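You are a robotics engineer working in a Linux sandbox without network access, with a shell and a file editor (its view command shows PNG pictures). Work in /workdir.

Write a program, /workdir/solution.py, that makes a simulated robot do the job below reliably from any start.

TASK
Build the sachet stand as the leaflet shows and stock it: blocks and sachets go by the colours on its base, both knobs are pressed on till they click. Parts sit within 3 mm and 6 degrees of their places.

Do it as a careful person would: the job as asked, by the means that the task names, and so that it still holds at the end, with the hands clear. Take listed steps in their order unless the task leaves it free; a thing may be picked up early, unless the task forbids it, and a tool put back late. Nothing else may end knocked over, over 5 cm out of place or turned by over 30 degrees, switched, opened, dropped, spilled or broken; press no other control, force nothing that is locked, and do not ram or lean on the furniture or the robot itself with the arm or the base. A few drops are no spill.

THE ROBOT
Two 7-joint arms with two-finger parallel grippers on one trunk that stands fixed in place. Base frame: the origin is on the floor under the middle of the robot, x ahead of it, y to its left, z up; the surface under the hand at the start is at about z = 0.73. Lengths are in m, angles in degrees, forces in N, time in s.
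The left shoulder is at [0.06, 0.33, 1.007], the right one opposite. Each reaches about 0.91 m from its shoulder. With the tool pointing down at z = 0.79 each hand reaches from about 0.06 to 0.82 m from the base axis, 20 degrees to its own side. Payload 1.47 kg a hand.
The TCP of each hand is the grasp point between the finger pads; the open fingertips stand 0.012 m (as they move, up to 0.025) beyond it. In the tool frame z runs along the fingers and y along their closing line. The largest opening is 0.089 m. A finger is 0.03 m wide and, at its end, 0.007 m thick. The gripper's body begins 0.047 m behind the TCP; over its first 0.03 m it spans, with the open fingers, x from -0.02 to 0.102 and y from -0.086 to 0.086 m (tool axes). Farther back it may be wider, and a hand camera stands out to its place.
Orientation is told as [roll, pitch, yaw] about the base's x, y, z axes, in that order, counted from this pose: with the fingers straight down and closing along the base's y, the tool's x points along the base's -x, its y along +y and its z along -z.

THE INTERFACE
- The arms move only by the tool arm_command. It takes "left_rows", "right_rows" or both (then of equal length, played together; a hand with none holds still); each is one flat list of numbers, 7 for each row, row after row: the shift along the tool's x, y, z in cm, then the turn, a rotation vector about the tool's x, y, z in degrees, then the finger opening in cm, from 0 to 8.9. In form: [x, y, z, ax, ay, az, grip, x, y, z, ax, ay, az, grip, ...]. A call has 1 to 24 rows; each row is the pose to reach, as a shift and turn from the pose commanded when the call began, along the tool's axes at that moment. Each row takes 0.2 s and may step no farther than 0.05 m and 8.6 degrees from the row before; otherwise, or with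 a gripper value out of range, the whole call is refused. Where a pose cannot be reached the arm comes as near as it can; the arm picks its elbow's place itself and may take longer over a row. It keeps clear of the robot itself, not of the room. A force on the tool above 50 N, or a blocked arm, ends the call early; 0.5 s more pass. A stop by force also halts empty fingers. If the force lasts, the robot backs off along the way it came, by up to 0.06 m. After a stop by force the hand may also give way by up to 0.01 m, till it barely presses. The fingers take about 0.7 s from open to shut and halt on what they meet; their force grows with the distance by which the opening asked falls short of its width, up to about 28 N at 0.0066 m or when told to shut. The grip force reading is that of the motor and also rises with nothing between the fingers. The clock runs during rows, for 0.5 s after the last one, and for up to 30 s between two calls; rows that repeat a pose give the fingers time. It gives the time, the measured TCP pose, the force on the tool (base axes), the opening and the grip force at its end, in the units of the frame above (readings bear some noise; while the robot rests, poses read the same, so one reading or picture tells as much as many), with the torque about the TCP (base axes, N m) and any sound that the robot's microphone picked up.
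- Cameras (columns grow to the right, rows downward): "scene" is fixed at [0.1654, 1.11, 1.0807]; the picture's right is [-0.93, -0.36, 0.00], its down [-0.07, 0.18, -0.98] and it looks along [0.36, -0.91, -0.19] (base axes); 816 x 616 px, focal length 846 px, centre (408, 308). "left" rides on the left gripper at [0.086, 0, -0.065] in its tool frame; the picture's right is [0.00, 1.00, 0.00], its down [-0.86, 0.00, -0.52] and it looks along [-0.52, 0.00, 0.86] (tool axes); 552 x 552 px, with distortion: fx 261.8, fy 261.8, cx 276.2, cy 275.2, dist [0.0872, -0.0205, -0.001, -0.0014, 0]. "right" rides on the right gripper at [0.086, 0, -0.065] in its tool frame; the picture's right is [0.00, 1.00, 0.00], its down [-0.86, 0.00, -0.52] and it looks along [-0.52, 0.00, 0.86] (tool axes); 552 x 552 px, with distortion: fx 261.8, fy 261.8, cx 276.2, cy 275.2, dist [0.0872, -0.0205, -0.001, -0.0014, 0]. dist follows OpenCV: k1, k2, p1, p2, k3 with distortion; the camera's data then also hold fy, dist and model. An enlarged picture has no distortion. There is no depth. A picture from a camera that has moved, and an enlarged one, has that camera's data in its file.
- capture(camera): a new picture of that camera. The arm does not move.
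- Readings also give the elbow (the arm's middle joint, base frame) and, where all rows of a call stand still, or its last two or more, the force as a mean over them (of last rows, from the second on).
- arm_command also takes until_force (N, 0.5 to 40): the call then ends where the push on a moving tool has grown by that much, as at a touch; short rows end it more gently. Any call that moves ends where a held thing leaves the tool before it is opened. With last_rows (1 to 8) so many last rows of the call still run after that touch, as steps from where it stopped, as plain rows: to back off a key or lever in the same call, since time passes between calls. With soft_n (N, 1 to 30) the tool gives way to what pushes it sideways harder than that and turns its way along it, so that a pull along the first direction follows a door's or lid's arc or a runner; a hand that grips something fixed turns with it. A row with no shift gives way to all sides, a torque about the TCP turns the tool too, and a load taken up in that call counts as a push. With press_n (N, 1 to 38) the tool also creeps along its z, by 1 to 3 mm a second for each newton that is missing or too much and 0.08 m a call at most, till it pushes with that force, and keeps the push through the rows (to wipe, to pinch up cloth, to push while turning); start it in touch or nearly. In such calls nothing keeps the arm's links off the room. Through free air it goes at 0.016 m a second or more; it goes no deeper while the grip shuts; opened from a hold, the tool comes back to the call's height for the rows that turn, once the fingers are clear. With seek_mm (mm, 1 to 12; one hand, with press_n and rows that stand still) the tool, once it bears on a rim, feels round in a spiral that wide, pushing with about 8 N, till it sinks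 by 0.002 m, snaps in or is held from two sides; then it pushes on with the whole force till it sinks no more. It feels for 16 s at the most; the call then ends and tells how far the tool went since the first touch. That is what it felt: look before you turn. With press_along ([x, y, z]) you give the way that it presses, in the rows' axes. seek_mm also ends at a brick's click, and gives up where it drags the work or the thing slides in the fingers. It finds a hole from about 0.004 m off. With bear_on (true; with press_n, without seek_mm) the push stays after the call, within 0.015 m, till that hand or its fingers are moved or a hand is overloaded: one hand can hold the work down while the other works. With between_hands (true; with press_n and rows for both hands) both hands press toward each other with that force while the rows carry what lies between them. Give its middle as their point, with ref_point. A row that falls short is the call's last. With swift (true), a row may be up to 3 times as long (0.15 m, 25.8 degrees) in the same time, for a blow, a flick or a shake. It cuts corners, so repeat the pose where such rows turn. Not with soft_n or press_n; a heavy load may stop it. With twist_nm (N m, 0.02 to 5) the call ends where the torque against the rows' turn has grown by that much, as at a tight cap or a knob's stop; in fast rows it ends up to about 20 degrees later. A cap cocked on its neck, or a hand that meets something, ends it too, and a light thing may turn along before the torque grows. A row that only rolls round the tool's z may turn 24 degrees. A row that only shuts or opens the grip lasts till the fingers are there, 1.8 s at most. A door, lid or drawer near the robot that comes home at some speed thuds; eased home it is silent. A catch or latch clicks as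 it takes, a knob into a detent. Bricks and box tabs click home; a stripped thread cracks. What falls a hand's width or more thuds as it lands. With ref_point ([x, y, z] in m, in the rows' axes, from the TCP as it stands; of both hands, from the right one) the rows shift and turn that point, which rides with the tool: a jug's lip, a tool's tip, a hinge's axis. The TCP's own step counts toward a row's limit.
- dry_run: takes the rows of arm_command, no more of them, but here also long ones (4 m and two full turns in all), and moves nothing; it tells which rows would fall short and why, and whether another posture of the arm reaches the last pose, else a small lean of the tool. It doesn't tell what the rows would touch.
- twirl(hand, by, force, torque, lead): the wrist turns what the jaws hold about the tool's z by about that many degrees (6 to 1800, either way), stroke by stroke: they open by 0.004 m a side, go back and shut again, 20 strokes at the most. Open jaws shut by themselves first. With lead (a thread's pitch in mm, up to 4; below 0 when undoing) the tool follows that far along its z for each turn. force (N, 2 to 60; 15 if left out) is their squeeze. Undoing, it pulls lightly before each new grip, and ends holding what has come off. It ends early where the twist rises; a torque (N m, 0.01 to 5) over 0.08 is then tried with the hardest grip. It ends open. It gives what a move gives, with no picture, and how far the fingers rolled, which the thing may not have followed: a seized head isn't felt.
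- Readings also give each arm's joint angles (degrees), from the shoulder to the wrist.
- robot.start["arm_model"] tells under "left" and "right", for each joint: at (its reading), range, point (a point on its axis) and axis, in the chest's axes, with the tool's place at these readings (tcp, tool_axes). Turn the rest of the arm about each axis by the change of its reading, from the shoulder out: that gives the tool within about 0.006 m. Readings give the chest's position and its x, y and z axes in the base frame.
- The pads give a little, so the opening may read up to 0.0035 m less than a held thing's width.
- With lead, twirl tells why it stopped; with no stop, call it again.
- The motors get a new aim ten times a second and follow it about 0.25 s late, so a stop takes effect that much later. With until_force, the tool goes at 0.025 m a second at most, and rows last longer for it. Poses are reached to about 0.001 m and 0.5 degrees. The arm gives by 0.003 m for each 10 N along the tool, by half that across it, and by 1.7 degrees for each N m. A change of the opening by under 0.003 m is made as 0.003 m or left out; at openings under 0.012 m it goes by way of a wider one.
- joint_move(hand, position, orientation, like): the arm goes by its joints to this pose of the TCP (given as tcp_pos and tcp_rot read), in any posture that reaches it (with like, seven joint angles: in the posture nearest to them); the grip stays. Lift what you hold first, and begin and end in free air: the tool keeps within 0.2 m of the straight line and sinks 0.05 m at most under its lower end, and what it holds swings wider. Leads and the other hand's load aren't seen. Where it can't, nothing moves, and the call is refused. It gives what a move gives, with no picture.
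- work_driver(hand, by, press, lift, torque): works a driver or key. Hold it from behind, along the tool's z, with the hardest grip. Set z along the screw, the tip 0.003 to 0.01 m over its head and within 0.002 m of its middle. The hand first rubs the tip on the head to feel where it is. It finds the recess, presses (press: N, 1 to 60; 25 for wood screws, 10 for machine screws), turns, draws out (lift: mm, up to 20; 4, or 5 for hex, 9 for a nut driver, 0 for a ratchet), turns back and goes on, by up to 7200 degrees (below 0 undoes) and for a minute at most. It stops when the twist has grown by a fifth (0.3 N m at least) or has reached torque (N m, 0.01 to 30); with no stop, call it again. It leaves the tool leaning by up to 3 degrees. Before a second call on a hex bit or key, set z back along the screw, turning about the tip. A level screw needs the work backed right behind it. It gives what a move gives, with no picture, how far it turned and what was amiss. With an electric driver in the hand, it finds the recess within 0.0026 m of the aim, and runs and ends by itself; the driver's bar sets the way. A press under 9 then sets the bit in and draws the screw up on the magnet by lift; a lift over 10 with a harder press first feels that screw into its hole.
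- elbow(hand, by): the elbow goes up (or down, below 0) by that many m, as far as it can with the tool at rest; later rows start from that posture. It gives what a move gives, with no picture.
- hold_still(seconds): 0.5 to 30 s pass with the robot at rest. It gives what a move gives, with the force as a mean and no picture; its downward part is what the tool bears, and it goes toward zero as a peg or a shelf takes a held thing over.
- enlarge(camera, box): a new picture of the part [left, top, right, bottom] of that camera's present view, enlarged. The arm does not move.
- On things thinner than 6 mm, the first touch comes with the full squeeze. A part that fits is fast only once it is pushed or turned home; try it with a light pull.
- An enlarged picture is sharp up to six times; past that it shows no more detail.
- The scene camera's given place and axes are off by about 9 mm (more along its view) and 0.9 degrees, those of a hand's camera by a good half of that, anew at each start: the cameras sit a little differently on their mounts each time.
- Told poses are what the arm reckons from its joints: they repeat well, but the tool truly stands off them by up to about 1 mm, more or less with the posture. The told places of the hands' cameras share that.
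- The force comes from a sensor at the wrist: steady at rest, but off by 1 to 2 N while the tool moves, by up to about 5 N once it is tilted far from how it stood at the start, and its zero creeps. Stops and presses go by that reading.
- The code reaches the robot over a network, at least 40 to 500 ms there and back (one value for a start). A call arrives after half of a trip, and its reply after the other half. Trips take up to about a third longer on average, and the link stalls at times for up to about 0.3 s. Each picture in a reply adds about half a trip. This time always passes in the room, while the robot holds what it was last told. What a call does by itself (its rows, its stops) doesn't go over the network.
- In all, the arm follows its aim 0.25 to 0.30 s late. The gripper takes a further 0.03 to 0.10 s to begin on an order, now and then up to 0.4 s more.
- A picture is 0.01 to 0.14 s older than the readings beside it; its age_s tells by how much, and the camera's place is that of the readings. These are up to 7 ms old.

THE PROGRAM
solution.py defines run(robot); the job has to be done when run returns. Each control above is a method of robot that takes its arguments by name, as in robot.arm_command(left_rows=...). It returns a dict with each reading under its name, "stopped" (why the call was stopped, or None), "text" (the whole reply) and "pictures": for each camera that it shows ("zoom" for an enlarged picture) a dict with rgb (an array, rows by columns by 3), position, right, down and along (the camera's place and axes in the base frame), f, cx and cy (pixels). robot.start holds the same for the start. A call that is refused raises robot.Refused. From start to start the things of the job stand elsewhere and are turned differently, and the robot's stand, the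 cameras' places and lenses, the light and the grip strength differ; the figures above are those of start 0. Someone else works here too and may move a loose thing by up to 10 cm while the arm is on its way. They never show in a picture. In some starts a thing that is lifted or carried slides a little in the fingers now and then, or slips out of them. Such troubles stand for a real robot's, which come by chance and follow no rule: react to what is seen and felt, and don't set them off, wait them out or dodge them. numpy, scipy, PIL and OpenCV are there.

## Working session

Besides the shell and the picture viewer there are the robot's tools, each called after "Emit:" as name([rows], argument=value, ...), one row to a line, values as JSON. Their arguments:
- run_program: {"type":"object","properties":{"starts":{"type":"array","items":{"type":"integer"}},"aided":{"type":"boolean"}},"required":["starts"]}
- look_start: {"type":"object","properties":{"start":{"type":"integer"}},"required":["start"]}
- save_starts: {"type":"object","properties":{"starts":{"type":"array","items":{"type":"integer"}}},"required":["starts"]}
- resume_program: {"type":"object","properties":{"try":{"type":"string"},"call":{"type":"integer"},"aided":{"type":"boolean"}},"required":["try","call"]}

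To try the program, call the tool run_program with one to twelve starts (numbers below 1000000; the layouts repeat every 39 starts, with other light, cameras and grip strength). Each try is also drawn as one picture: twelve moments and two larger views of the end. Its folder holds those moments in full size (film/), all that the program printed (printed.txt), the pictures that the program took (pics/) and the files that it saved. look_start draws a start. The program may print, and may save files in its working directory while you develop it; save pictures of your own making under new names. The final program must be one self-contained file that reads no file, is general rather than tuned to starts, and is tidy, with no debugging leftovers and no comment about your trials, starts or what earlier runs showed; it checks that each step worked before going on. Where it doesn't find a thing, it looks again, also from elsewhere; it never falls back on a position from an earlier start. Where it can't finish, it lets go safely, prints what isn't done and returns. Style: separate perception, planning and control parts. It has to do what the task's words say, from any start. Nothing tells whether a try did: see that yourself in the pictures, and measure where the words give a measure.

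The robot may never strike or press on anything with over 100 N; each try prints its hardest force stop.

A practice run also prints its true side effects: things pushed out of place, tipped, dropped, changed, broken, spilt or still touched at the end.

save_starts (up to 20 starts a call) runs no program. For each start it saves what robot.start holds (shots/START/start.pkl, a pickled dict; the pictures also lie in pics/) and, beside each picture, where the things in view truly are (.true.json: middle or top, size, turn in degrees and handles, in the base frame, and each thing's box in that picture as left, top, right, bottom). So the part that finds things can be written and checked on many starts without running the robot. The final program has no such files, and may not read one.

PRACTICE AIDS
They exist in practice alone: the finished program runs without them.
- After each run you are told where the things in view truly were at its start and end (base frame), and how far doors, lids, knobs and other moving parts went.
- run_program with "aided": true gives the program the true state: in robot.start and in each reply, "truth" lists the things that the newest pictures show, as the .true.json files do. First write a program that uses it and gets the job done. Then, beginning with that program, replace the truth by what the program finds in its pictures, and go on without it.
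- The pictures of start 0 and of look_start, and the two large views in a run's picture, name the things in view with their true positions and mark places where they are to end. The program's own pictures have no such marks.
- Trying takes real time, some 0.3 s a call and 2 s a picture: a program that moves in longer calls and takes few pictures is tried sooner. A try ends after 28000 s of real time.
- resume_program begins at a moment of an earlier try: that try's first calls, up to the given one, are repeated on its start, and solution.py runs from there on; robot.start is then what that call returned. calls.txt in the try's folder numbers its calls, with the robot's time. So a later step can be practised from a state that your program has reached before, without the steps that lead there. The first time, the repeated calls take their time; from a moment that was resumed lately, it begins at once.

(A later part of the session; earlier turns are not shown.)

```bash
cd /workdir; cat src/00_head.py src/10_geometry.py src/20_kit.py
```

```text
"""Build the sachet stand as its leaflet shows, and stock it."""

import contextlib
import functools
import heapq
import itertools

import cv2
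import numpy as np
from scipy import fft, ndimage
from scipy.spatial import ConvexHull
from scipy.spatial.transform import Rotation
# ----------------------------------------------------------------------------
# Geometry.  Lengths are in millimetres, angles in degrees, poses are 4x4.
# ----------------------------------------------------------------------------

UP = np.array([0.0, 0.0, 1.0])


def pose(xyz=(0, 0, 0), yaw=0.0, pitch=0.0, roll=0.0):
    T = np.eye(4)
    T[:3, :3] = Rotation.from_euler("xyz", [roll, pitch, yaw], degrees=True).as_matrix()
    T[:3, 3] = xyz
    return T


def shift(x=0.0, y=0.0, z=0.0):
    T = np.eye(4)
    T[:3, 3] = x, y, z
    return T


def twist(v):
    """The pose made of a shift v[:3] and a rotation vector v[3:]."""
    T = shift(*v[:3])
    T[:3, :3] = cv2.Rodrigues(np.radians(np.asarray(v[3:], float)))[0]
    return T


def untwist(T):
    return np.r_[T[:3, 3], Rotation.from_matrix(T[:3, :3]).as_rotvec(degrees=True)]


def inv(T):
    out = np.eye(4)
    out[:3, :3] = T[:3, :3].T
    out[:3, 3] = -T[:3, :3].T @ T[:3, 3]
    return out


def apply(T, points):
    return np.asarray(points, float) @ T[:3, :3].T + T[:3, 3]


def gap(A, B):
    """Distance and angle between two poses."""
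    v = untwist(inv(A) @ B)
    return np.linalg.norm(v[:3]), np.linalg.norm(v[3:])


def blend(A, B, s):
    return A @ twist(s * untwist(inv(A) @ B))


def raised(T, height):
    return shift(z=height) @ T


def heading(T):
    return np.degrees(np.arctan2(T[1, 0], T[0, 0]))


def lean(T):
    return np.degrees(np.arccos(np.clip(T[2, 2], -1, 1)))


def upright(T, pivot):
    """The pose without its lean, turned about the point that high on the part."""
    return pose(apply(T, pivot * UP), heading(T)) @ shift(z=-pivot)


def wrap(angle, period=360.0):
    return (angle + period / 2) % period - period / 2


def unit(v):
    v = np.asarray(v, float)
    return v / np.maximum(np.linalg.norm(v, axis=-1, keepdims=True), 1e-12)


def box(x0, x1, y0, y1, z0, z1):
    return np.array(list(itertools.product((x0, x1), (y0, y1), (z0, z1))), float)


def loop(corners):
    corners = np.asarray(corners, float)
    return list(zip(corners, np.roll(corners, -1, axis=0)))


def rectangle(x, y, half_x, half_y, z):
    return np.array([(x + a * half_x, y + b * half_y, z) for a, b in ((1, 1), (-1, 1), (-1, -1), (1, -1))])


def circle(x, y, radius, z, n=20):
    a = np.arange(n) * 2 * np.pi / n
    return np.c_[x + radius * np.cos(a), y + radius * np.sin(a), np.full(n, z)]


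def frustum_edges(top, bottom):
    return loop(top) + loop(bottom) + list(zip(top, bottom))


def sample(edges, step):
    """Evenly spaced points on the edges, and the edges' directions there."""
    points, tangents = [np.zeros((0, 3))], [np.zeros((0, 3))]
    for a, b in edges:
        n = max(1, int(round(np.linalg.norm(b - a) / step)))
        points.append(a + (np.arange(n)[:, None] + 0.5) / n * (b - a))
        tangents.append(np.tile(unit(b - a), (n, 1)))
    return np.vstack(points), np.vstack(tangents)


def creases(hull):
    for k, (corners, beside) in enumerate(zip(hull.simplices, hull.neighbors)):
        for j in range(3):
            if beside[j] > k and hull.equations[k, :3] @ hull.equations[beside[j], :3] < 0.9999:
                yield hull.points[corners[j - 1]], hull.points[corners[j - 2]]


class Shape:
    """A rigid part: convex solids, which hide and collide; edges, which show in pictures; strokes of print, which may."""

    def __init__(self, solids, edges=(), step=3.0, strokes=()):
        hulls = [ConvexHull(np.asarray(s, float)) for s in solids]
        faces = [np.unique(h.equations.round(6), axis=0) for h in hulls]
        most = max(len(f) for f in faces)
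        self.planes = np.array([f[np.arange(most) % len(f)] for f in faces])
        self.corners = np.vstack([h.points[h.vertices] for h in hulls])
        self.low, self.high = self.corners.min(0), self.corners.max(0)
        self.middle, self.radius = (self.low + self.high) / 2, np.linalg.norm(self.high - self.low) / 2
        self.wire = np.vstack([self.corners, sample([e for h in hulls for e in creases(h)], 5.0)[0]])
        self.points, self.tangents = sample(edges, step)
        self.drawn = sample([*edges, *strokes], step)

    def outline(self, eye):
        """Edge points and their directions as seen from eye (all in the part's frame)."""
        return self.points, self.tangents

    def heights(self, points):
        return (points @ self.planes[..., :3].reshape(-1, 3).T).reshape(-1, *self.planes.shape[:2]) + self.planes[..., 3]

    def distance(self, points):
        """How far points lie outside the part (at least); negative inside."""
        return self.heights(points).max(2).min(1)

    def near(self, points, limit):
        return ((points > self.low - limit) & (points < self.high + limit)).all(1)

    def distances(self, points, limit):
        """These distances, up to limit."""
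        out, near = np.full(len(points), limit), self.near(points, limit)
        out[near] = np.minimum(self.distance(points[near]), limit)
        return out

    def nearest(self, points, limit):
        """The least of these distances, or limit if that is less."""
        near = self.near(points, limit)
        return min(limit, self.distance(points[near]).min()) if near.any() else limit

    def hides(self, points, eye, margin):
        """Which points the part, grown by margin, hides from eye."""
        off_line = np.linalg.norm(np.cross(unit(points - eye), self.middle - eye), axis=1)
        hidden = off_line < self.radius + 2 * abs(margin)
        a = self.heights(points[hidden]) - margin
        slope = self.heights(eye[None]) - margin - a
        t = -a / np.where(np.abs(slope) < 1e-9, 1e-9, slope)
        enter = np.where(slope <= -1e-9, t, 0.0).max(2).clip(0, None)
        leave = np.where(slope > -1e-9, t, 1.0).min(2).clip(None, 1)
        hidden[hidden] = (leave > enter).any(1)
        return hidden


class Turned(Shape):
    """A cylinder with a bevelled top; where its sides show depends on the eye."""

    def __init__(self, radius, shoulder, crown, height):
        rings = [(radius, 0), (radius, shoulder), (crown, height)]
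        super().__init__([np.vstack([circle(0, 0, r, z, 24) for r, z in rings])],
                         loop(circle(0, 0, radius, 0, 48)) + loop(circle(0, 0, crown, height, 48)))
        self.girth, self.levels = radius, np.linspace(1, shoulder - 1, 12)

    def outline(self, eye):
        towards = np.arctan2(eye[1], eye[0])
        aside = np.arccos(self.girth / max(np.hypot(*eye[:2]), self.girth))
        sides = [(self.girth * np.cos(a), self.girth * np.sin(a), z)
                 for a in (towards - aside, towards + aside) for z in self.levels]
        return np.vstack([self.points, sides]), np.vstack([self.tangents, np.tile(UP, (len(sides), 1))])


class Printed(Shape):
    """A pouch whose strokes of print show on the face that is turned to the eye."""

    def __init__(self, solids, edges, step, strokes):
        super().__init__(solids, edges, step, strokes)
        self.strokes = sample(strokes, step)

    def outline(self, eye):
        points, tangents = self.strokes
        rays = unit(eye - points)
        steepness = rays[:, 1] * np.sign(points[:, 1])
        facing = steepness > 0.35
        # Along the line of sight to the front of the solid, which is thicker than the pouch and would hide them.
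        forward = points[facing] + rays[facing] * ((self.high[1] - np.abs(points[facing, 1])) / steepness[facing])[:, None]
        return np.vstack([self.points, forward]), np.vstack([self.tangents, tangents[facing]])
# ----------------------------------------------------------------------------
# The kit and the gripper.  Each part's frame lies in the middle of its foot, x along it, z up.
# ----------------------------------------------------------------------------

TABLE = 730.0
FULLY_OPEN = 88.8
BEVEL = 0.13
CAMERA = pose((86, 0, -65), yaw=90, roll=-31.13)

# Logarithms of red and of blue against green, and of the brightness against the table's.
TINTS = {"red": (0.95, -0.03, -0.5), "green": (-0.62, -0.57, -0.3), "blue": (-0.35, 0.53, -0.4),
         "walnut": (0.22, -0.18, -0.75), "oak": (0.13, -0.28, -0.1), "grey": (-0.04, 0.05, -0.7),
         "black": (-0.02, 0.04, -1.2), "paper": (-0.02, 0.0, 0.0)}
COLOURS = ("red", "green", "blue")


def slab(half_x, half_y, height, openings=(), step=3.0):
    """A cuboid with rectangular openings (x, y, half_x, half_y) in its top."""
    x, y = half_x - BEVEL, half_y - BEVEL
    edges = frustum_edges(rectangle(0, 0, x, y, height), rectangle(0, 0, x, y, 3 * BEVEL))
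    edges += [edge for opening in openings for edge in loop(rectangle(*opening, height))]
    return Shape([box(-half_x, half_x, -half_y, half_y, 0, height)], edges, step)


def plate(thickness, half_outline, pieces, step=2.5, strokes=()):
    """A symmetric upright plate, from the right half of its outline and convex pieces that fill it."""
    def face(corners, side):
        return np.array([(x, side * thickness / 2, z) for x, z in corners], float)

    outline = mirrored(half_outline)
    return Shape([np.vstack([face(p, 1), face(p, -1)]) for p in pieces],
                 frustum_edges(face(outline, 1), face(outline, -1)), step, strokes)


def mirrored(half):
    return [*half, *((-x, z) for x, z in half[::-1])]


def both_sides(piece):
    return [piece, [(-x, z) for x, z in piece]]


def sachet_shape():
    def sheet(half_x, y, z0, z1):
        return np.array([(half_x, y, z0), (half_x, y, z1), (-half_x, y, z1), (-half_x, y, z0)])

    def label(side):
        border = [(x, 44.8) for x in range(-21, 22, 6)], [(x, 58.3) for x in range(-21, 22, 6)]
        lines = [*border, *([(x, 47), (x, 56)] for x in (-23.6, 23.6))]
        bent = [[np.array((x, side * (3.0 - (x / 20.7) ** 2), z)) for x, z in line] for line in lines]
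        return [edge for line in bent for edge in zip(line, line[1:])]

    def ring(side):
        return [edge for r in (7.5, 8.55) for edge in loop(circle(0, 32.7, r, side * 3.5, 24)[:, [0, 2, 1]])]

    rim = sheet(32.5, 0, 0, 82)
    seals = [edge for y in (-0.6, 0.6) for edge in loop(sheet(29.7, y, 3.7, 77.1))]
    pouch = np.vstack([rim, box(-16, 16, -3.2, 3.2, 20, 58), box(-5, 5, -4.4, 4.4, 35, 45)])
    return Printed([pouch], loop(rim) + seals, 2.0, label(1) + label(-1) + ring(1) + ring(-1))


def board_shape():
    half = [(28.4, 0), (30, 2.5), (30, 10), (55, 10), (55, 58.5), (53.5, 60), (47, 60), (45.5, 57),
            (45.5, 30), (38.5, 30), (38.5, 57), (18, 135), (7, 135), (7, 159.5), (5.3, 162)]
    return plate(6, half, [mirrored([*half[:2], (30, 20)]), mirrored([(55, 10), (55, 30)]),
                           mirrored([(38.5, 10), *half[10:12]]), mirrored([(7, 100), *half[13:]]),
                           *both_sides([*half[3:8], (45.5, 10)])])


def rail_shape():
    half = [(99.8, 0), (101.5, 2.5), (101.5, 20), (108.5, 20), (108.5, 2.5), (110.2, 0), (125, 0), (125, 36), (121, 40)]
    return plate(6, half, [mirrored([*half[:2], (101.5, 40)]), mirrored([(125, 20), *half[7:]]),
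                           *both_sides([*half[4:8], (108.5, 36)])])


def sign_shape():
    half = [(43.5, 0), (45, 3), (45, 43), (41, 47)]
    lettering = [np.array([(x, y, foot), (x, y, head)]) for reach, foot, head in ((24, 24.6, 40.8), (30, 15.6, 21.2))
                 for x in range(-reach, reach + 1, 3) for y in (-2, 2)]
    return plate(4, half, [mirrored(half)], 2.0, lettering)


class Kind:
    """A sort of part.

    grips:  for each line that the fingers may close along: its direction, the part's width on it,
            how far aside and how deep they may bite, and where it is centred if not in the part's middle
    entry:  how far above its seat the part first meets the stand
    feel:   how widely to feel for the opening there, along and across, if the part bears on the rim
    slack:  how far it can shift and turn once it is seated
    marks:  points of its surface that are lighter than their images in the part turned upside down
    """

    def __init__(self, name, shape, tint=None, grips=(), entry=0.0, feel=(1, 1), turns=(0, 180),
                 slack=(0.5, 0.5, 0.1, 0.1, 0.1, 0.6), marks=()):
        self.name, self.shape, self.tint, self.grips = name, shape, tint, grips
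        self.entry, self.feel, self.turns, self.slack = entry, np.array(feel), turns, slack
        self.marks, self.stands = np.array(marks, float).reshape(-1, 3), shape.high[1] > 10


POCKETS = (-66, 0, 66)
POCKET_FLOOR = 11.0
ALONG, ACROSS = (1.0, 0.0, 0.0), (0.0, 1.0, 0.0)

BASE = Kind("base", slab(125, 56, 16, [(x, 0, 26.75, 37.75) for x in POCKETS]
                         + [(x, 0, 3.4, 30.4) for x in (-105, 105)]), "walnut")
PLATE_RACK = Kind("rack of boards", slab(132.3, 72, 15, [(0, 57, 126.3, 3.6), (0, 19, 126.3, 3.6), (-68.2, -19, 31, 3.6),
                                                          (68.2, -19, 31, 3.6), (0, -57, 46.1, 2.6)], 4), "grey")
SACHET_RACK = Kind("rack of sachets", slab(102.2, 37, 30, [(34 * (k - 2.5), 0, 7.4, 34) for k in range(6)]), "grey")
BLOCK = Kind("block", slab(37, 26, 36, [(0, y, 34, 7.4) for y in (-13.5, 13.5)], 2.0), None,
             [(ACROSS, 52, (0, 10, 20, 34), (14, 20, 26)), (ALONG, 74, (0, 10, 22), (14, 20, 26)),
              (UP, 36, (0, 20, 34), (14, 26))], 5)
SACHET = Kind("sachet", sachet_shape(), None,
              [(ACROSS, 6.4, (0, 12, 24), (23, 28)), (ALONG, 65, (0, 12, 24), (3.5, 7, 12)),
               (UP, 82, (0, 16), (3.5, 7, 12))], 32, (1.5, 0),
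              marks=list(itertools.product((-21, -18, 18, 21), (-4.5, 4.5), (47, 50, 53))))
BOARD = Kind("end board", board_shape(), "oak",
             [(ACROSS, 6, (0, 12, 24, 36), (30, 40, 52)), (ALONG, 14, (0, 5, 10), (3.5, 5, 9, 14)),
              (ALONG, 60, (15,), (3.5, 5, 9)), (UP, 50, (51, 58), (3.5, 5, 9), 35)], 10, (0.3, 1),
             slack=(0.3, 0.3, 0.1, 0.6, 0.1, 0.4))
RAIL = Kind("side rail", rail_shape(), "oak",
            [(ACROSS, 6, (0, 33), (9, 14)), (ACROSS, 6, range(72, 128, 4), (16, 24, 32)),
             (UP, 40, (0, 25, 50, 80), (3.5, 5, 9, 14))], 50)
BAR = Kind("top bar", slab(125, 15, 12, [(0, 0, 45.5, 2.45), (-105, 0, 3.55, 7.7), (105, 0, 3.55, 7.7)], 2.0), "oak",
           [(ACROSS, 30, (0, 16, 32, 64), (10.5, 8.5)), (UP, 12, (0, 32, 64), (14, 22))], 27, (1, 0.5),
           slack=(0.7, 0.6, 0.3, 0.5, 0.1, 0.3))
KNOB = Kind("knob", Turned(13, 17, 11, 21), "walnut",
            [((np.cos(a), np.sin(a), 0.0), 26, (0, 4, 8, 11, 16), (8, 11, 14, 17)) for a in np.radians(range(0, 180, 30))],
            15, (1.5, 1.5), range(0, 360, 30))
SIGN = Kind("sign", sign_shape(), "black",
            [(ACROSS, 4, (0, 12, 24, 36), (18, 26)), (UP, 47, (0, 14, 28), (3, 7, 12))], 8, (0.3, 1),
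            marks=list(itertools.product(range(-22, 23, 2), (-2.5, 2.5), (35, 38))))

PLATE_SLOTS = [(SIGN, shift(0, -57, 5)), (BOARD, shift(-68, -19, 5)), (BOARD, shift(68, -19, 5)),
               (RAIL, shift(0, 19, 5)), (RAIL, shift(0, 57, 5))]
SACHET_SLOTS = [pose((34 * (k - 2.5), 0, 4), 90) for k in range(6)]


def fingertip(opening):
    """How far the fingertips stand beyond the TCP."""
    return np.sqrt(55 ** 2 - (opening / 2 - 8) ** 2) - 30


@functools.lru_cache(maxsize=None)
def gripper_shape(opening, pads=True, camera=True):
    h, t = opening / 2, fingertip(opening)
    elbow_y, elbow_z = np.interp(opening, (0, 50, 89), (53, 72, 86)), np.interp(opening, (0, 50, 89), (-42, -54, -70))
    link = [(h + 3, t - 46), (h + 14, t - 37), (h + 18, t - 43), (elbow_y, elbow_z + 4), (50, -85), (30, -50)]
    solids = [box(-32, 32, -52, 52, -130, -44), box(-48, 48, -50, 50, -290, -130), box(-62, -30, -20, 20, -122, -78)]
    for side in (1, -1):
        solids.append(np.array([(x, side * y, z) for y, z in link for x in (-13, 13)]))
        solids.append(box(-8.5, 8.5, side * (h + 7), side * (h + 13), t - 40, t - 10))
        if pads:
            solids.append(box(-15.3, 15.3, side * h, side * (h + 7), t - 45, t))
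    if camera:
        solids.append(np.vstack([box(68, 106, -17, 17, -92, -47), box(30, 35, -8, 8, -130, -115)]))
    return Shape(solids)
```

```bash
cd /workdir; cat src/70_control.py src/80_crew.py src/90_task.py
```

```text
# ----------------------------------------------------------------------------
# Control, part 1: one hand with its camera and its force sensor.
# ----------------------------------------------------------------------------

class Stuck(Exception):
    """The job cannot be finished."""


class Trouble(Exception):
    """A step did not go as planned."""


class Lost(Trouble):
    """A thing is not where it was believed to be, and has to be searched for."""

    def __init__(self, thing, how):
        super().__init__(f"the {thing} {how}")
        thing.lost = True


class Hand:
    def __init__(self, robot, side, readings):
        self.robot, self.side, self.readings = robot, side, readings
        chest = shift(*(1000 * np.array(readings["chest position"])))
        chest[:3, :3] = np.array(readings["chest axes"]).T
        self.arm = Arm(readings["arm_model"][side], chest)
        self.mount, self.tool = Frame(), Frame()
        self.drift = Frame(parent=self.tool)
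        self.hold, self.load, self.taken = Frame(parent=self.drift), None, None
        self.lens = View(readings["pictures"][side], self.mount)
        self.opening, self.clicks, self.setbacks = min(self.width, FULLY_OPEN), 0, 0
        self.partner = self.berth = None
        self.sync(self.lens)
        self.aim = self.T

    def read(self, name):
        return np.array(self.readings[f"{self.side}_{name}"], float)

    @property
    def told(self):
        roll, pitch, yaw = self.read("tcp_rot")
        return tool_pose(1000 * self.read("tcp_pos"), yaw, pitch, roll)

    @property
    def T(self):
        return self.tool.T

    @property
    def joints(self):
        return self.read("joint angles")

    @property
    def width(self):
        return 1000 * float(self.read("grip_width"))

    def body(self, camera=True):
        return Body(gripper_shape(round(self.width), True, camera), self.drift.world)

    @property
    def pieces(self):
        """The shapes that move with the tool, and their poses in it."""
        pieces = [(gripper_shape(round(max(self.width, self.opening))), np.eye(4))]
        return pieces + ([(self.load.shape, self.hold.T @ self.load.T)] if self.load else [])

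    def sync(self, view):
        """Take the tool's pose from the place of its camera."""
        self.tool.T = view.told.copy()
        self.offset = self.T[:3, 3] - self.told[:3, 3]

    def note(self, reply):
        self.readings.update(reply)
        self.clicks += any(sound in str(reply.get("heard", "")) for sound in ("snap", "click"))
        self.tool.T = shift(*self.offset) @ self.told

    def picture(self, points=None):
        """The whole picture, or the enlarged part of it around the points; None if these are out of view."""
        if points is None:
            return self.robot.capture(camera=self.side)["pictures"][self.side]
        self.lens.told = self.drift.world
        pixels = self.lens.project(points)
        low, high = (pixels.min(0) - 6).clip(0, self.lens.size), (pixels.max(0) + 6).clip(0, self.lens.size)
        if (high - low).min() < 10:
            return None
        half = max((high - low).max() / 2, self.lens.size[0] / 12)
        middle = ((low + high) / 2).clip(half, self.lens.size - half)
        region = [int(round(v)) for v in (*(middle - half), *(middle + half))]
        return self.robot.enlarge(camera=self.side, box=region)["pictures"]["zoom"]

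    def play(self, poses, **options):
        """One call that goes through the poses.  Returns why it ended early, or None."""
        rows = []
        for T in poses:
            v = untwist(inv(self.aim) @ T)
            rows += [*(v[:3] / 10), *v[3:], self.opening / 10]
        reply = self.robot.arm_command(**{f"{self.side}_rows": [float(v) for v in rows]}, **options)
        self.note(reply)
        early = reply["stopped"] or next((key for key in reply if "out of reach" in key), None)
        if early:
            passed = [blend(A, B, s) for A, B in zip([self.aim, *poses], poses) for s in (0.25, 0.5, 0.75, 1)]
            poses = [min(passed, key=lambda T: sum(gap(T, self.T)))]
        # The joints stick and slip about their aim, so only a share of a small miss is taken as lasting.
        length, angle = gap(poses[-1], self.T)
        self.aim = blend(poses[-1], self.T, 0.3 if length < 1.3 and angle < 0.5 else 1.0)
        self.check_load()
        return early

    @property
    def holds(self):
        return self.read("grasp_force") > 0.5 if self.opening else self.width > 1.5

    def check_load(self):
        if self.load and not self.holds:
            raise Lost(self.let_go(), "slipped out of the fingers")

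    def move(self, *path, step=35.0, rest=0, **options):
        """Go along straight lines through the poses.  Returns why it ended early, or None."""
        poses, T = [], self.aim
        for goal in path:
            length, angle = gap(T, goal)
            count = int(max(length / step, angle / 7.5) - 1e-6) + 1
            poses += [blend(T, goal, (k + 1) / count) for k in range(count)]
            T = goal
        poses += [T] * rest
        while poses:
            count = 1
            while count < min(24, len(poses)) and gap(self.aim, poses[count])[1] < 170:
                count += 1
            length, angle = gap(self.aim, poses[0])
            if length > 48 or angle > 8.4:
                poses.insert(0, blend(self.aim, poses[0], 1 / np.ceil(max(length / 35, angle / 7.5))))
                continue
            early = self.play(poses[:count], **options)
            if early:
                return early
            poses = poses[count:]
        return None

    def go(self, *path, **options):
        early = self.move(*path, **options)
        if early:
            raise Trouble(f"the {self.side} arm did not get there ({early})")

    def press(self, force):
        """Push straight down for a moment."""
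        self.play([self.aim] * 8, press_n=force, press_along=[float(v) for v in -self.T[2, :3]])

    def swing(self, goal, joints):
        """Go by the joints to goal, in the given posture.  Tells whether the robot did it."""
        roll, pitch, yaw = Rotation.from_matrix((goal @ TOOL_DOWN)[:3, :3]).as_euler("xyz", degrees=True)
        try:
            self.note(self.robot.joint_move(
                hand=self.side, position=[float(v) / 1000 for v in goal[:3, 3] - self.offset],
                orientation=[float(roll), float(pitch), float(yaw)], like=[float(v) for v in joints]))
        except self.robot.Refused:
            return False
        self.aim = self.T
        self.check_load()
        return gap(self.T, goal)[0] < 10

    def grip(self, opening):
        self.opening = float(np.clip(opening, 0, FULLY_OPEN))
        self.play([self.aim] * 2)

    def open(self):
        """Open empty fingers wide, out of the camera's way."""
        if self.opening < FULLY_OPEN and not self.load:
            self.grip(FULLY_OPEN)

    def take(self, thing, grasp):
        """Note that the thing now rides in the fingers."""
        self.load, self.taken, self.hold.T, self.setbacks = thing, grasp, grasp.pinch, 0
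        thing.parent, thing.T = self.hold, inv(grasp.T @ grasp.pinch)

    def let_go(self):
        """Note that the held thing now stands by itself, and return it."""
        thing, self.load = self.load, None
        thing.attach(None)
        return thing

    @property
    def grasp(self):
        """How the load is held now, after any sliding."""
        grasp = Grasp(self.load.kind, inv(self.hold.T @ self.load.T), self.taken.width, self.taken.bite)
        grasp.possible = True
        return grasp

    def pose_for(self, T):
        """The tool pose that brings the held thing to T."""
        return T @ inv(self.drift.T @ self.hold.T @ self.load.T)
# ----------------------------------------------------------------------------
# Control, part 2: both hands move through the scene and look at it.
# ----------------------------------------------------------------------------

HIGH = 1050.0
KIT = [(PLATE_RACK, None, 1), (SACHET_RACK, None, 1), *((BLOCK, c, 1) for c in COLOURS), (BAR, None, 1), (KNOB, None, 2)]
LOOKOUTS = [(x, y) for x in (520, 740) for y in (0, 240, -240)]


class Crew:
    def __init__(self, robot):
        readings = dict(robot.start)
        self.hands = left, right = [Hand(robot, side, readings) for side in ("left", "right")]
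        left.partner, right.partner = right, left
        self.scene = Scene()

    def way(self, hand, goal):
        room = Room(self.scene.without(hand.load) + [hand.partner.body()])
        return route(hand.arm, room, hand.pieces, hand.T, hand.joints, goal)

    def travel(self, hand, goal):
        """Take the hand to goal over everything; an empty hand also gets an easy posture."""
        path, easy = self.way(hand, goal), hand.arm.easy_posture(goal, 5)
        if easy is not None and (path is None or not hand.load and np.abs(hand.arm.follow(hand.joints, path)[0] - easy).max() > 60):
            self.unwind(hand, goal)
            path = self.way(hand, goal)
        if path is None:
            raise Trouble(f"the {hand.side} arm has no free way")
        hand.drift.T = np.eye(4)
        hand.go(*path, rest=1)

    def unwind(self, hand, goal):
        """Rise, and swing into an easy posture over goal."""
        height = CEILING if hand.load else HIGH
        start, end = (hand.arm.pulled_in(raised(T, max(0.0, height - T[2, 3])), 30) for T in (hand.T, goal))
        if hand.T[2, 3] < height - 10:
            hand.move(start)
        joints = hand.arm.easy_posture(end, 5)
        if joints is not None:
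            hand.swing(end, joints)

    def stand_by(self, hand):
        if gap(hand.T, hand.berth)[0] > 25:
            self.travel(hand, hand.berth)
        hand.open()

    def look(self, hand, points=None, drift=None):
        """A list with the hand's view, enlarged around the points if any are given."""
        picture = hand.picture(points)
        if picture is None:
            return []
        view = View(picture, hand.mount, drift)
        hand.sync(view)
        view.screens = [hand.body(camera=False), hand.partner.body()]
        return [view]

    def look_twice(self, hand, *regions):
        """Views of each region from the working hand and from the other, which also shows the whole stand."""
        stand, other = apply(self.scene.base.world, box(-130, 130, -60, 60, 0, 100)), hand.partner
        views = self.look(other, np.vstack([stand, *regions]), other.drift)
        for k, points in enumerate(regions):
            views += self.look(hand, points, hand.drift)
            views += self.look(other, points, other.drift) if k or len(regions) == 1 else []
        return views

    def look_around(self, x, y):
        """Whole and enlarged views of a place on the table from several sides."""
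        hand, views = min(self.hands, key=lambda h: (bool(h.load), -y * outward(h.arm))), []
        self.stand_by(hand.partner)
        for options in ring_poses(hand.arm, x, y):
            for T in options:
                with contextlib.suppress(Trouble):
                    self.travel(hand, T)
                    hand.open()
                    views += self.look(hand) + self.look(hand, circle(x, y, 170, TABLE + 20))
                    break
        return views

    def lookouts(self, near):
        """Yield sets of views of the table, beginning near that place."""
        for place in [near, *sorted(LOOKOUTS, key=lambda p: np.hypot(p[0] - near[0], p[1] - near[1]))]:
            yield self.look_around(*place)

    def moor(self):
        """Give each hand its place beside the stand."""
        for hand in self.hands:
            hand.berth = watch_pose(hand.arm, self.scene.base)

    def search(self, thing):
        """Find a lost thing again."""
        if not any(self.scene.recover(views, thing) for views in self.lookouts(thing.middle[:2])):
            raise Stuck(f"the {thing} is not to be found")
        if thing is self.scene.base:
            self.moor()

    def find(self, views, kind, colour=None):
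        """Add a part that stands on the table to the scene, looking from elsewhere if the views do not show it."""
        if not any(self.scene.identify(some, kind, colour) for some in itertools.chain([views], self.lookouts((620, 0)))):
            raise Stuck(f"the {kind.name} is not to be found")

    def survey(self):
        """Calibrate the cameras on the base and find all parts.  Returns the colours of the base's dots."""
        scene, views = self.scene, []
        for hand in self.hands:
            hand.berth = overhead(hand.arm, 620, 200 * outward(hand.arm))
            self.unwind(hand, hand.berth)
        for hand in self.hands:
            views += self.look(hand)
        if not any(scene.identify([view], BASE) for view in views):
            self.find(views, BASE)
        above, around = list(views), []
        self.moor()
        self.stand_by(self.hands[1])
        for hand in self.hands:
            for k, T in enumerate([*calibration_poses(hand.arm, scene.base), hand.berth]):
                self.travel(hand, T)
                around += self.look(hand) + self.look(hand, apply(scene.base.T, 1.1 * BASE.shape.corners))
                above += around[-2:-1] if k == 1 else []
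        if not scene.calibrate(views + around):
            raise Stuck("the cameras do not agree on the base")
        for kind, colour, count in KIT:
            for _ in range(count):
                self.find(above, kind, colour)
        leaflet = find_leaflet(above, scene.base)
        scene.scenery += [leaflet] if leaflet else []
        scene.bare = bare_table(above, scene.things)
        return self.read_colours(views + around)

    def read_colours(self, views):
        """Tell the colours of the sachets and of the dots, looking closer while they do not add up."""
        scene = self.scene
        for _ in range(4):
            for sachet in scene.all(SACHET):
                sachet.colour = scene.read_colour(views, sachet) or sachet.colour
            dots = scene.read_dots(views)
            if any(len(scene.all(SACHET, colour)) != 2 for colour in COLOURS):
                views = views + self.look_around(*scene.all(SACHET_RACK)[0].middle[:2])
            elif set(dots) != set(COLOURS):
                views = views + self.look_around(*scene.base.middle[:2])
            else:
                return dots
        raise Stuck("the colours cannot be told apart")
# ----------------------------------------------------------------------------
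# The job: what to do next.
# ----------------------------------------------------------------------------

class Builder(Fitter):
    def __init__(self, robot):
        super().__init__(robot)
        self.steps, self.tried = [], []

    def outlook(self, thing, T):
        """What it will cost to fit the thing from T when its turn has come."""
        scene, kind, costs = self.scene, thing.kind, []
        for k, step in enumerate(self.steps):
            if step.takes(thing) and not step.thing:
                built = [Body(s.kind.shape, scene.base.T @ s.T) for s in self.steps[:k]]
                room = Room([b for b in scene.bodies if b in scene.scenery or not b.kind.grips] + built)
                plan = next(plans(self.hands, grasps(kind), [Site(room, T, lift_for(kind), Site.TAKING)],
                                  seats(room, kind, scene.base.T @ step.T)), None)
                costs.append(plan.cost if plan else np.inf)
        return max(costs)

    def stopovers(self, thing, below=np.inf):
        """Sites on the table where the thing can stand and be fitted from at a cost below the given one."""
        room, sites, radius = Room(self.scene.without(thing)), [], np.linalg.norm(thing.shape.high[:2]) + 12
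        for place in self.scene.free_places(thing, radius, (450, thing.middle[1]), 6) if thing.kind.stands else ():
            for yaw in (0, 90) if thing.kind is not KNOB and len(sites) < 8 else (0,) * (len(sites) < 24):
                cost = self.outlook(thing, place @ pose(yaw=yaw))
                sites += [Site(room, place @ pose(yaw=yaw + turn), 20, Site.LEAVING, cost / 2)
                          for turn in thing.kind.turns if cost < below]
        return sites

    def first_plan(self, thing, *sites, limit=FAIR, options=grasps):
        """The cheapest Plan that takes the thing from where it is to one of the sites, or None."""
        return next(plans(self.hands, options(thing.kind), sources(Room(self.scene.without(thing)), thing), *sites,
                          shunned=self.tried, limit=limit), None)

    def fetch_far_knob(self):
        """Pick up a knob that the finished frame would bar the way to.  Tells whether there was one."""
        for knob in sorted(self.scene.all(KNOB), key=lambda k: k.middle[0]):
            cost = self.outlook(knob, knob.world)
            plan = self.first_plan(knob, self.stopovers(knob, cost - 2), limit=LAST_RESORT) if cost > 7 else None
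            if plan:
                self.pick(knob, plan)
                return True
        return False

    def fetch(self, step, loose):
        """Pick up a part for the step: one that has fallen first, and by the simplest way that leads to its seat."""
        def goals(thing):
            return seats(Room(self.scene.without(thing)), step.kind, step.seat(self.scene.base))

        def by_handover(thing):
            room = Room(self.scene.without(thing))
            holds = plans(self.hands, grasps(step.kind), sources(room, thing), shunned=self.tried, limit=LAST_RESORT, varied=True)
            best = Passing(room, self.hands, step.kind, goals(thing)).best(holds)
            return best and best[0]

        ways = (lambda thing: self.first_plan(thing, goals(thing)),
                lambda thing: self.first_plan(thing, self.stopovers(thing)),
                by_handover,
                lambda thing: self.first_plan(thing, goals(thing), limit=LAST_RESORT),
                lambda thing: self.first_plan(thing, limit=LAST_RESORT, options=makeshift_grasps))
        for things, way in itertools.product(([t for t in loose if t.parent is None], [t for t in loose if t.parent]), ways):
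            options = [(plan, thing) for thing in things if (plan := way(thing))]
            if options:
                plan, thing = min(options, key=lambda option: option[0].cost)
                self.tried.append((plan.hand, plan.grasp.T))
                return self.pick(thing, plan)
        step.dead_ends += 1
        if step.dead_ends > 2:
            raise Stuck(f"no hand can fetch the {step}")
        raise Lost(loose[0], "seems to be out of reach")

    def deliver(self, hand, step):
        """Fit the held part if this hold allows it; otherwise get a better hold."""
        thing, grasp = hand.load, hand.grasp
        room = Room(self.scene.without(thing))
        goals = seats(room, step.kind, step.seat(self.scene.base)) if step.takes(thing) else []
        direct = list(plans([hand], [grasp], goals, limit=LAST_RESORT))
        fair = [plan for plan in direct if plan.cost < FAIR]
        if fair:
            return self.insert(step, next((p for p in fair if self.way(hand, hover(hand, p.sites[0]))), fair[0]))
        stopover = next(plans([hand], [grasp], self.stopovers(thing), limit=LAST_RESORT), None)
        if stopover:
            return self.set_down(stopover)
        handover = goals and Passing(room, self.hands, step.kind, goals).best([Plan(hand, grasp, (), 0.0)])
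        if handover:
            return self.hand_over(hand, *handover[1:])
        return self.insert(step, direct[0]) if direct else self.put_away(hand)

    def fasten(self, step):
        """Press the step's knob home, with the hand that has set it on if that is still there."""
        knob = step.thing
        hand = min(self.hands, key=lambda h: gap(h.T, knob.world)[0])
        if gap(hand.T, knob.world)[0] > 80:
            plan = self.first_plan(knob, limit=LAST_RESORT)
            if plan is None:
                raise Stuck("no hand can press the knob")
            hand = plan.hand
            self.stand_by(hand.partner)
            self.travel(hand, knob.world @ plan.grasp.backed_off(plan.grasp.bite + 14))
        step.presses += 1
        step.done = self.press_home(hand, knob) or step.presses == 3
        if step.presses == 3:
            print("a knob is pressed on, but no click was heard")

    def advance(self, step):
        """Do the next thing that the step calls for."""
        base = self.scene.base
        lost = next((t for t in self.scene.things if t.lost), None)
        holder = next((hand for hand in self.hands if hand.load), None)
        loose = [t for t in self.scene.things if step.takes(t) and t.parent is not base]
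        seated = next((t for t in loose if step.seated(base, t)), None)
        if lost:
            self.search(lost)
        elif holder and holder.setbacks >= 3:
            self.put_away(holder)
        elif holder:
            self.deliver(holder, step)
        elif step.thing:
            self.fasten(step)
        elif seated:
            step.accept(base, seated)
        elif not (step is self.steps[len(POCKETS)] and self.fetch_far_knob()):
            self.fetch(step, loose)

    def carry_out(self, step):
        self.tried = []
        for _ in range(40):
            try:
                self.advance(step)
            except Trouble as trouble:
                print(trouble)
                for hand in self.hands:
                    hand.setbacks += 1
            if step.done:
                return print(f"fitted: {step}")
        raise Stuck(f"the {step} will not be fitted")

    def build(self):
        self.steps = self.steps or leaflet_steps(self.survey())
        for step in self.steps:
            if not step.done:
                self.carry_out(step)

    def stand_clear(self):
        """Let go of what is still held, and take both hands away from the work."""
        for hand in self.hands:
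            for _ in range(3):
                with contextlib.suppress(Trouble):
                    if hand.load:
                        self.put_away(hand)
                    self.stand_by(hand)
                    break


def run(robot):
    builder = Builder(robot)
    try:
        builder.build()
    except (Stuck, Trouble, robot.Refused) as reason:
        left = ", ".join(str(step) for step in builder.steps if not step.done)
        print(f"Stopped: {reason}.  Not done: {left or 'the whole stand'}.")
    builder.stand_clear()
```

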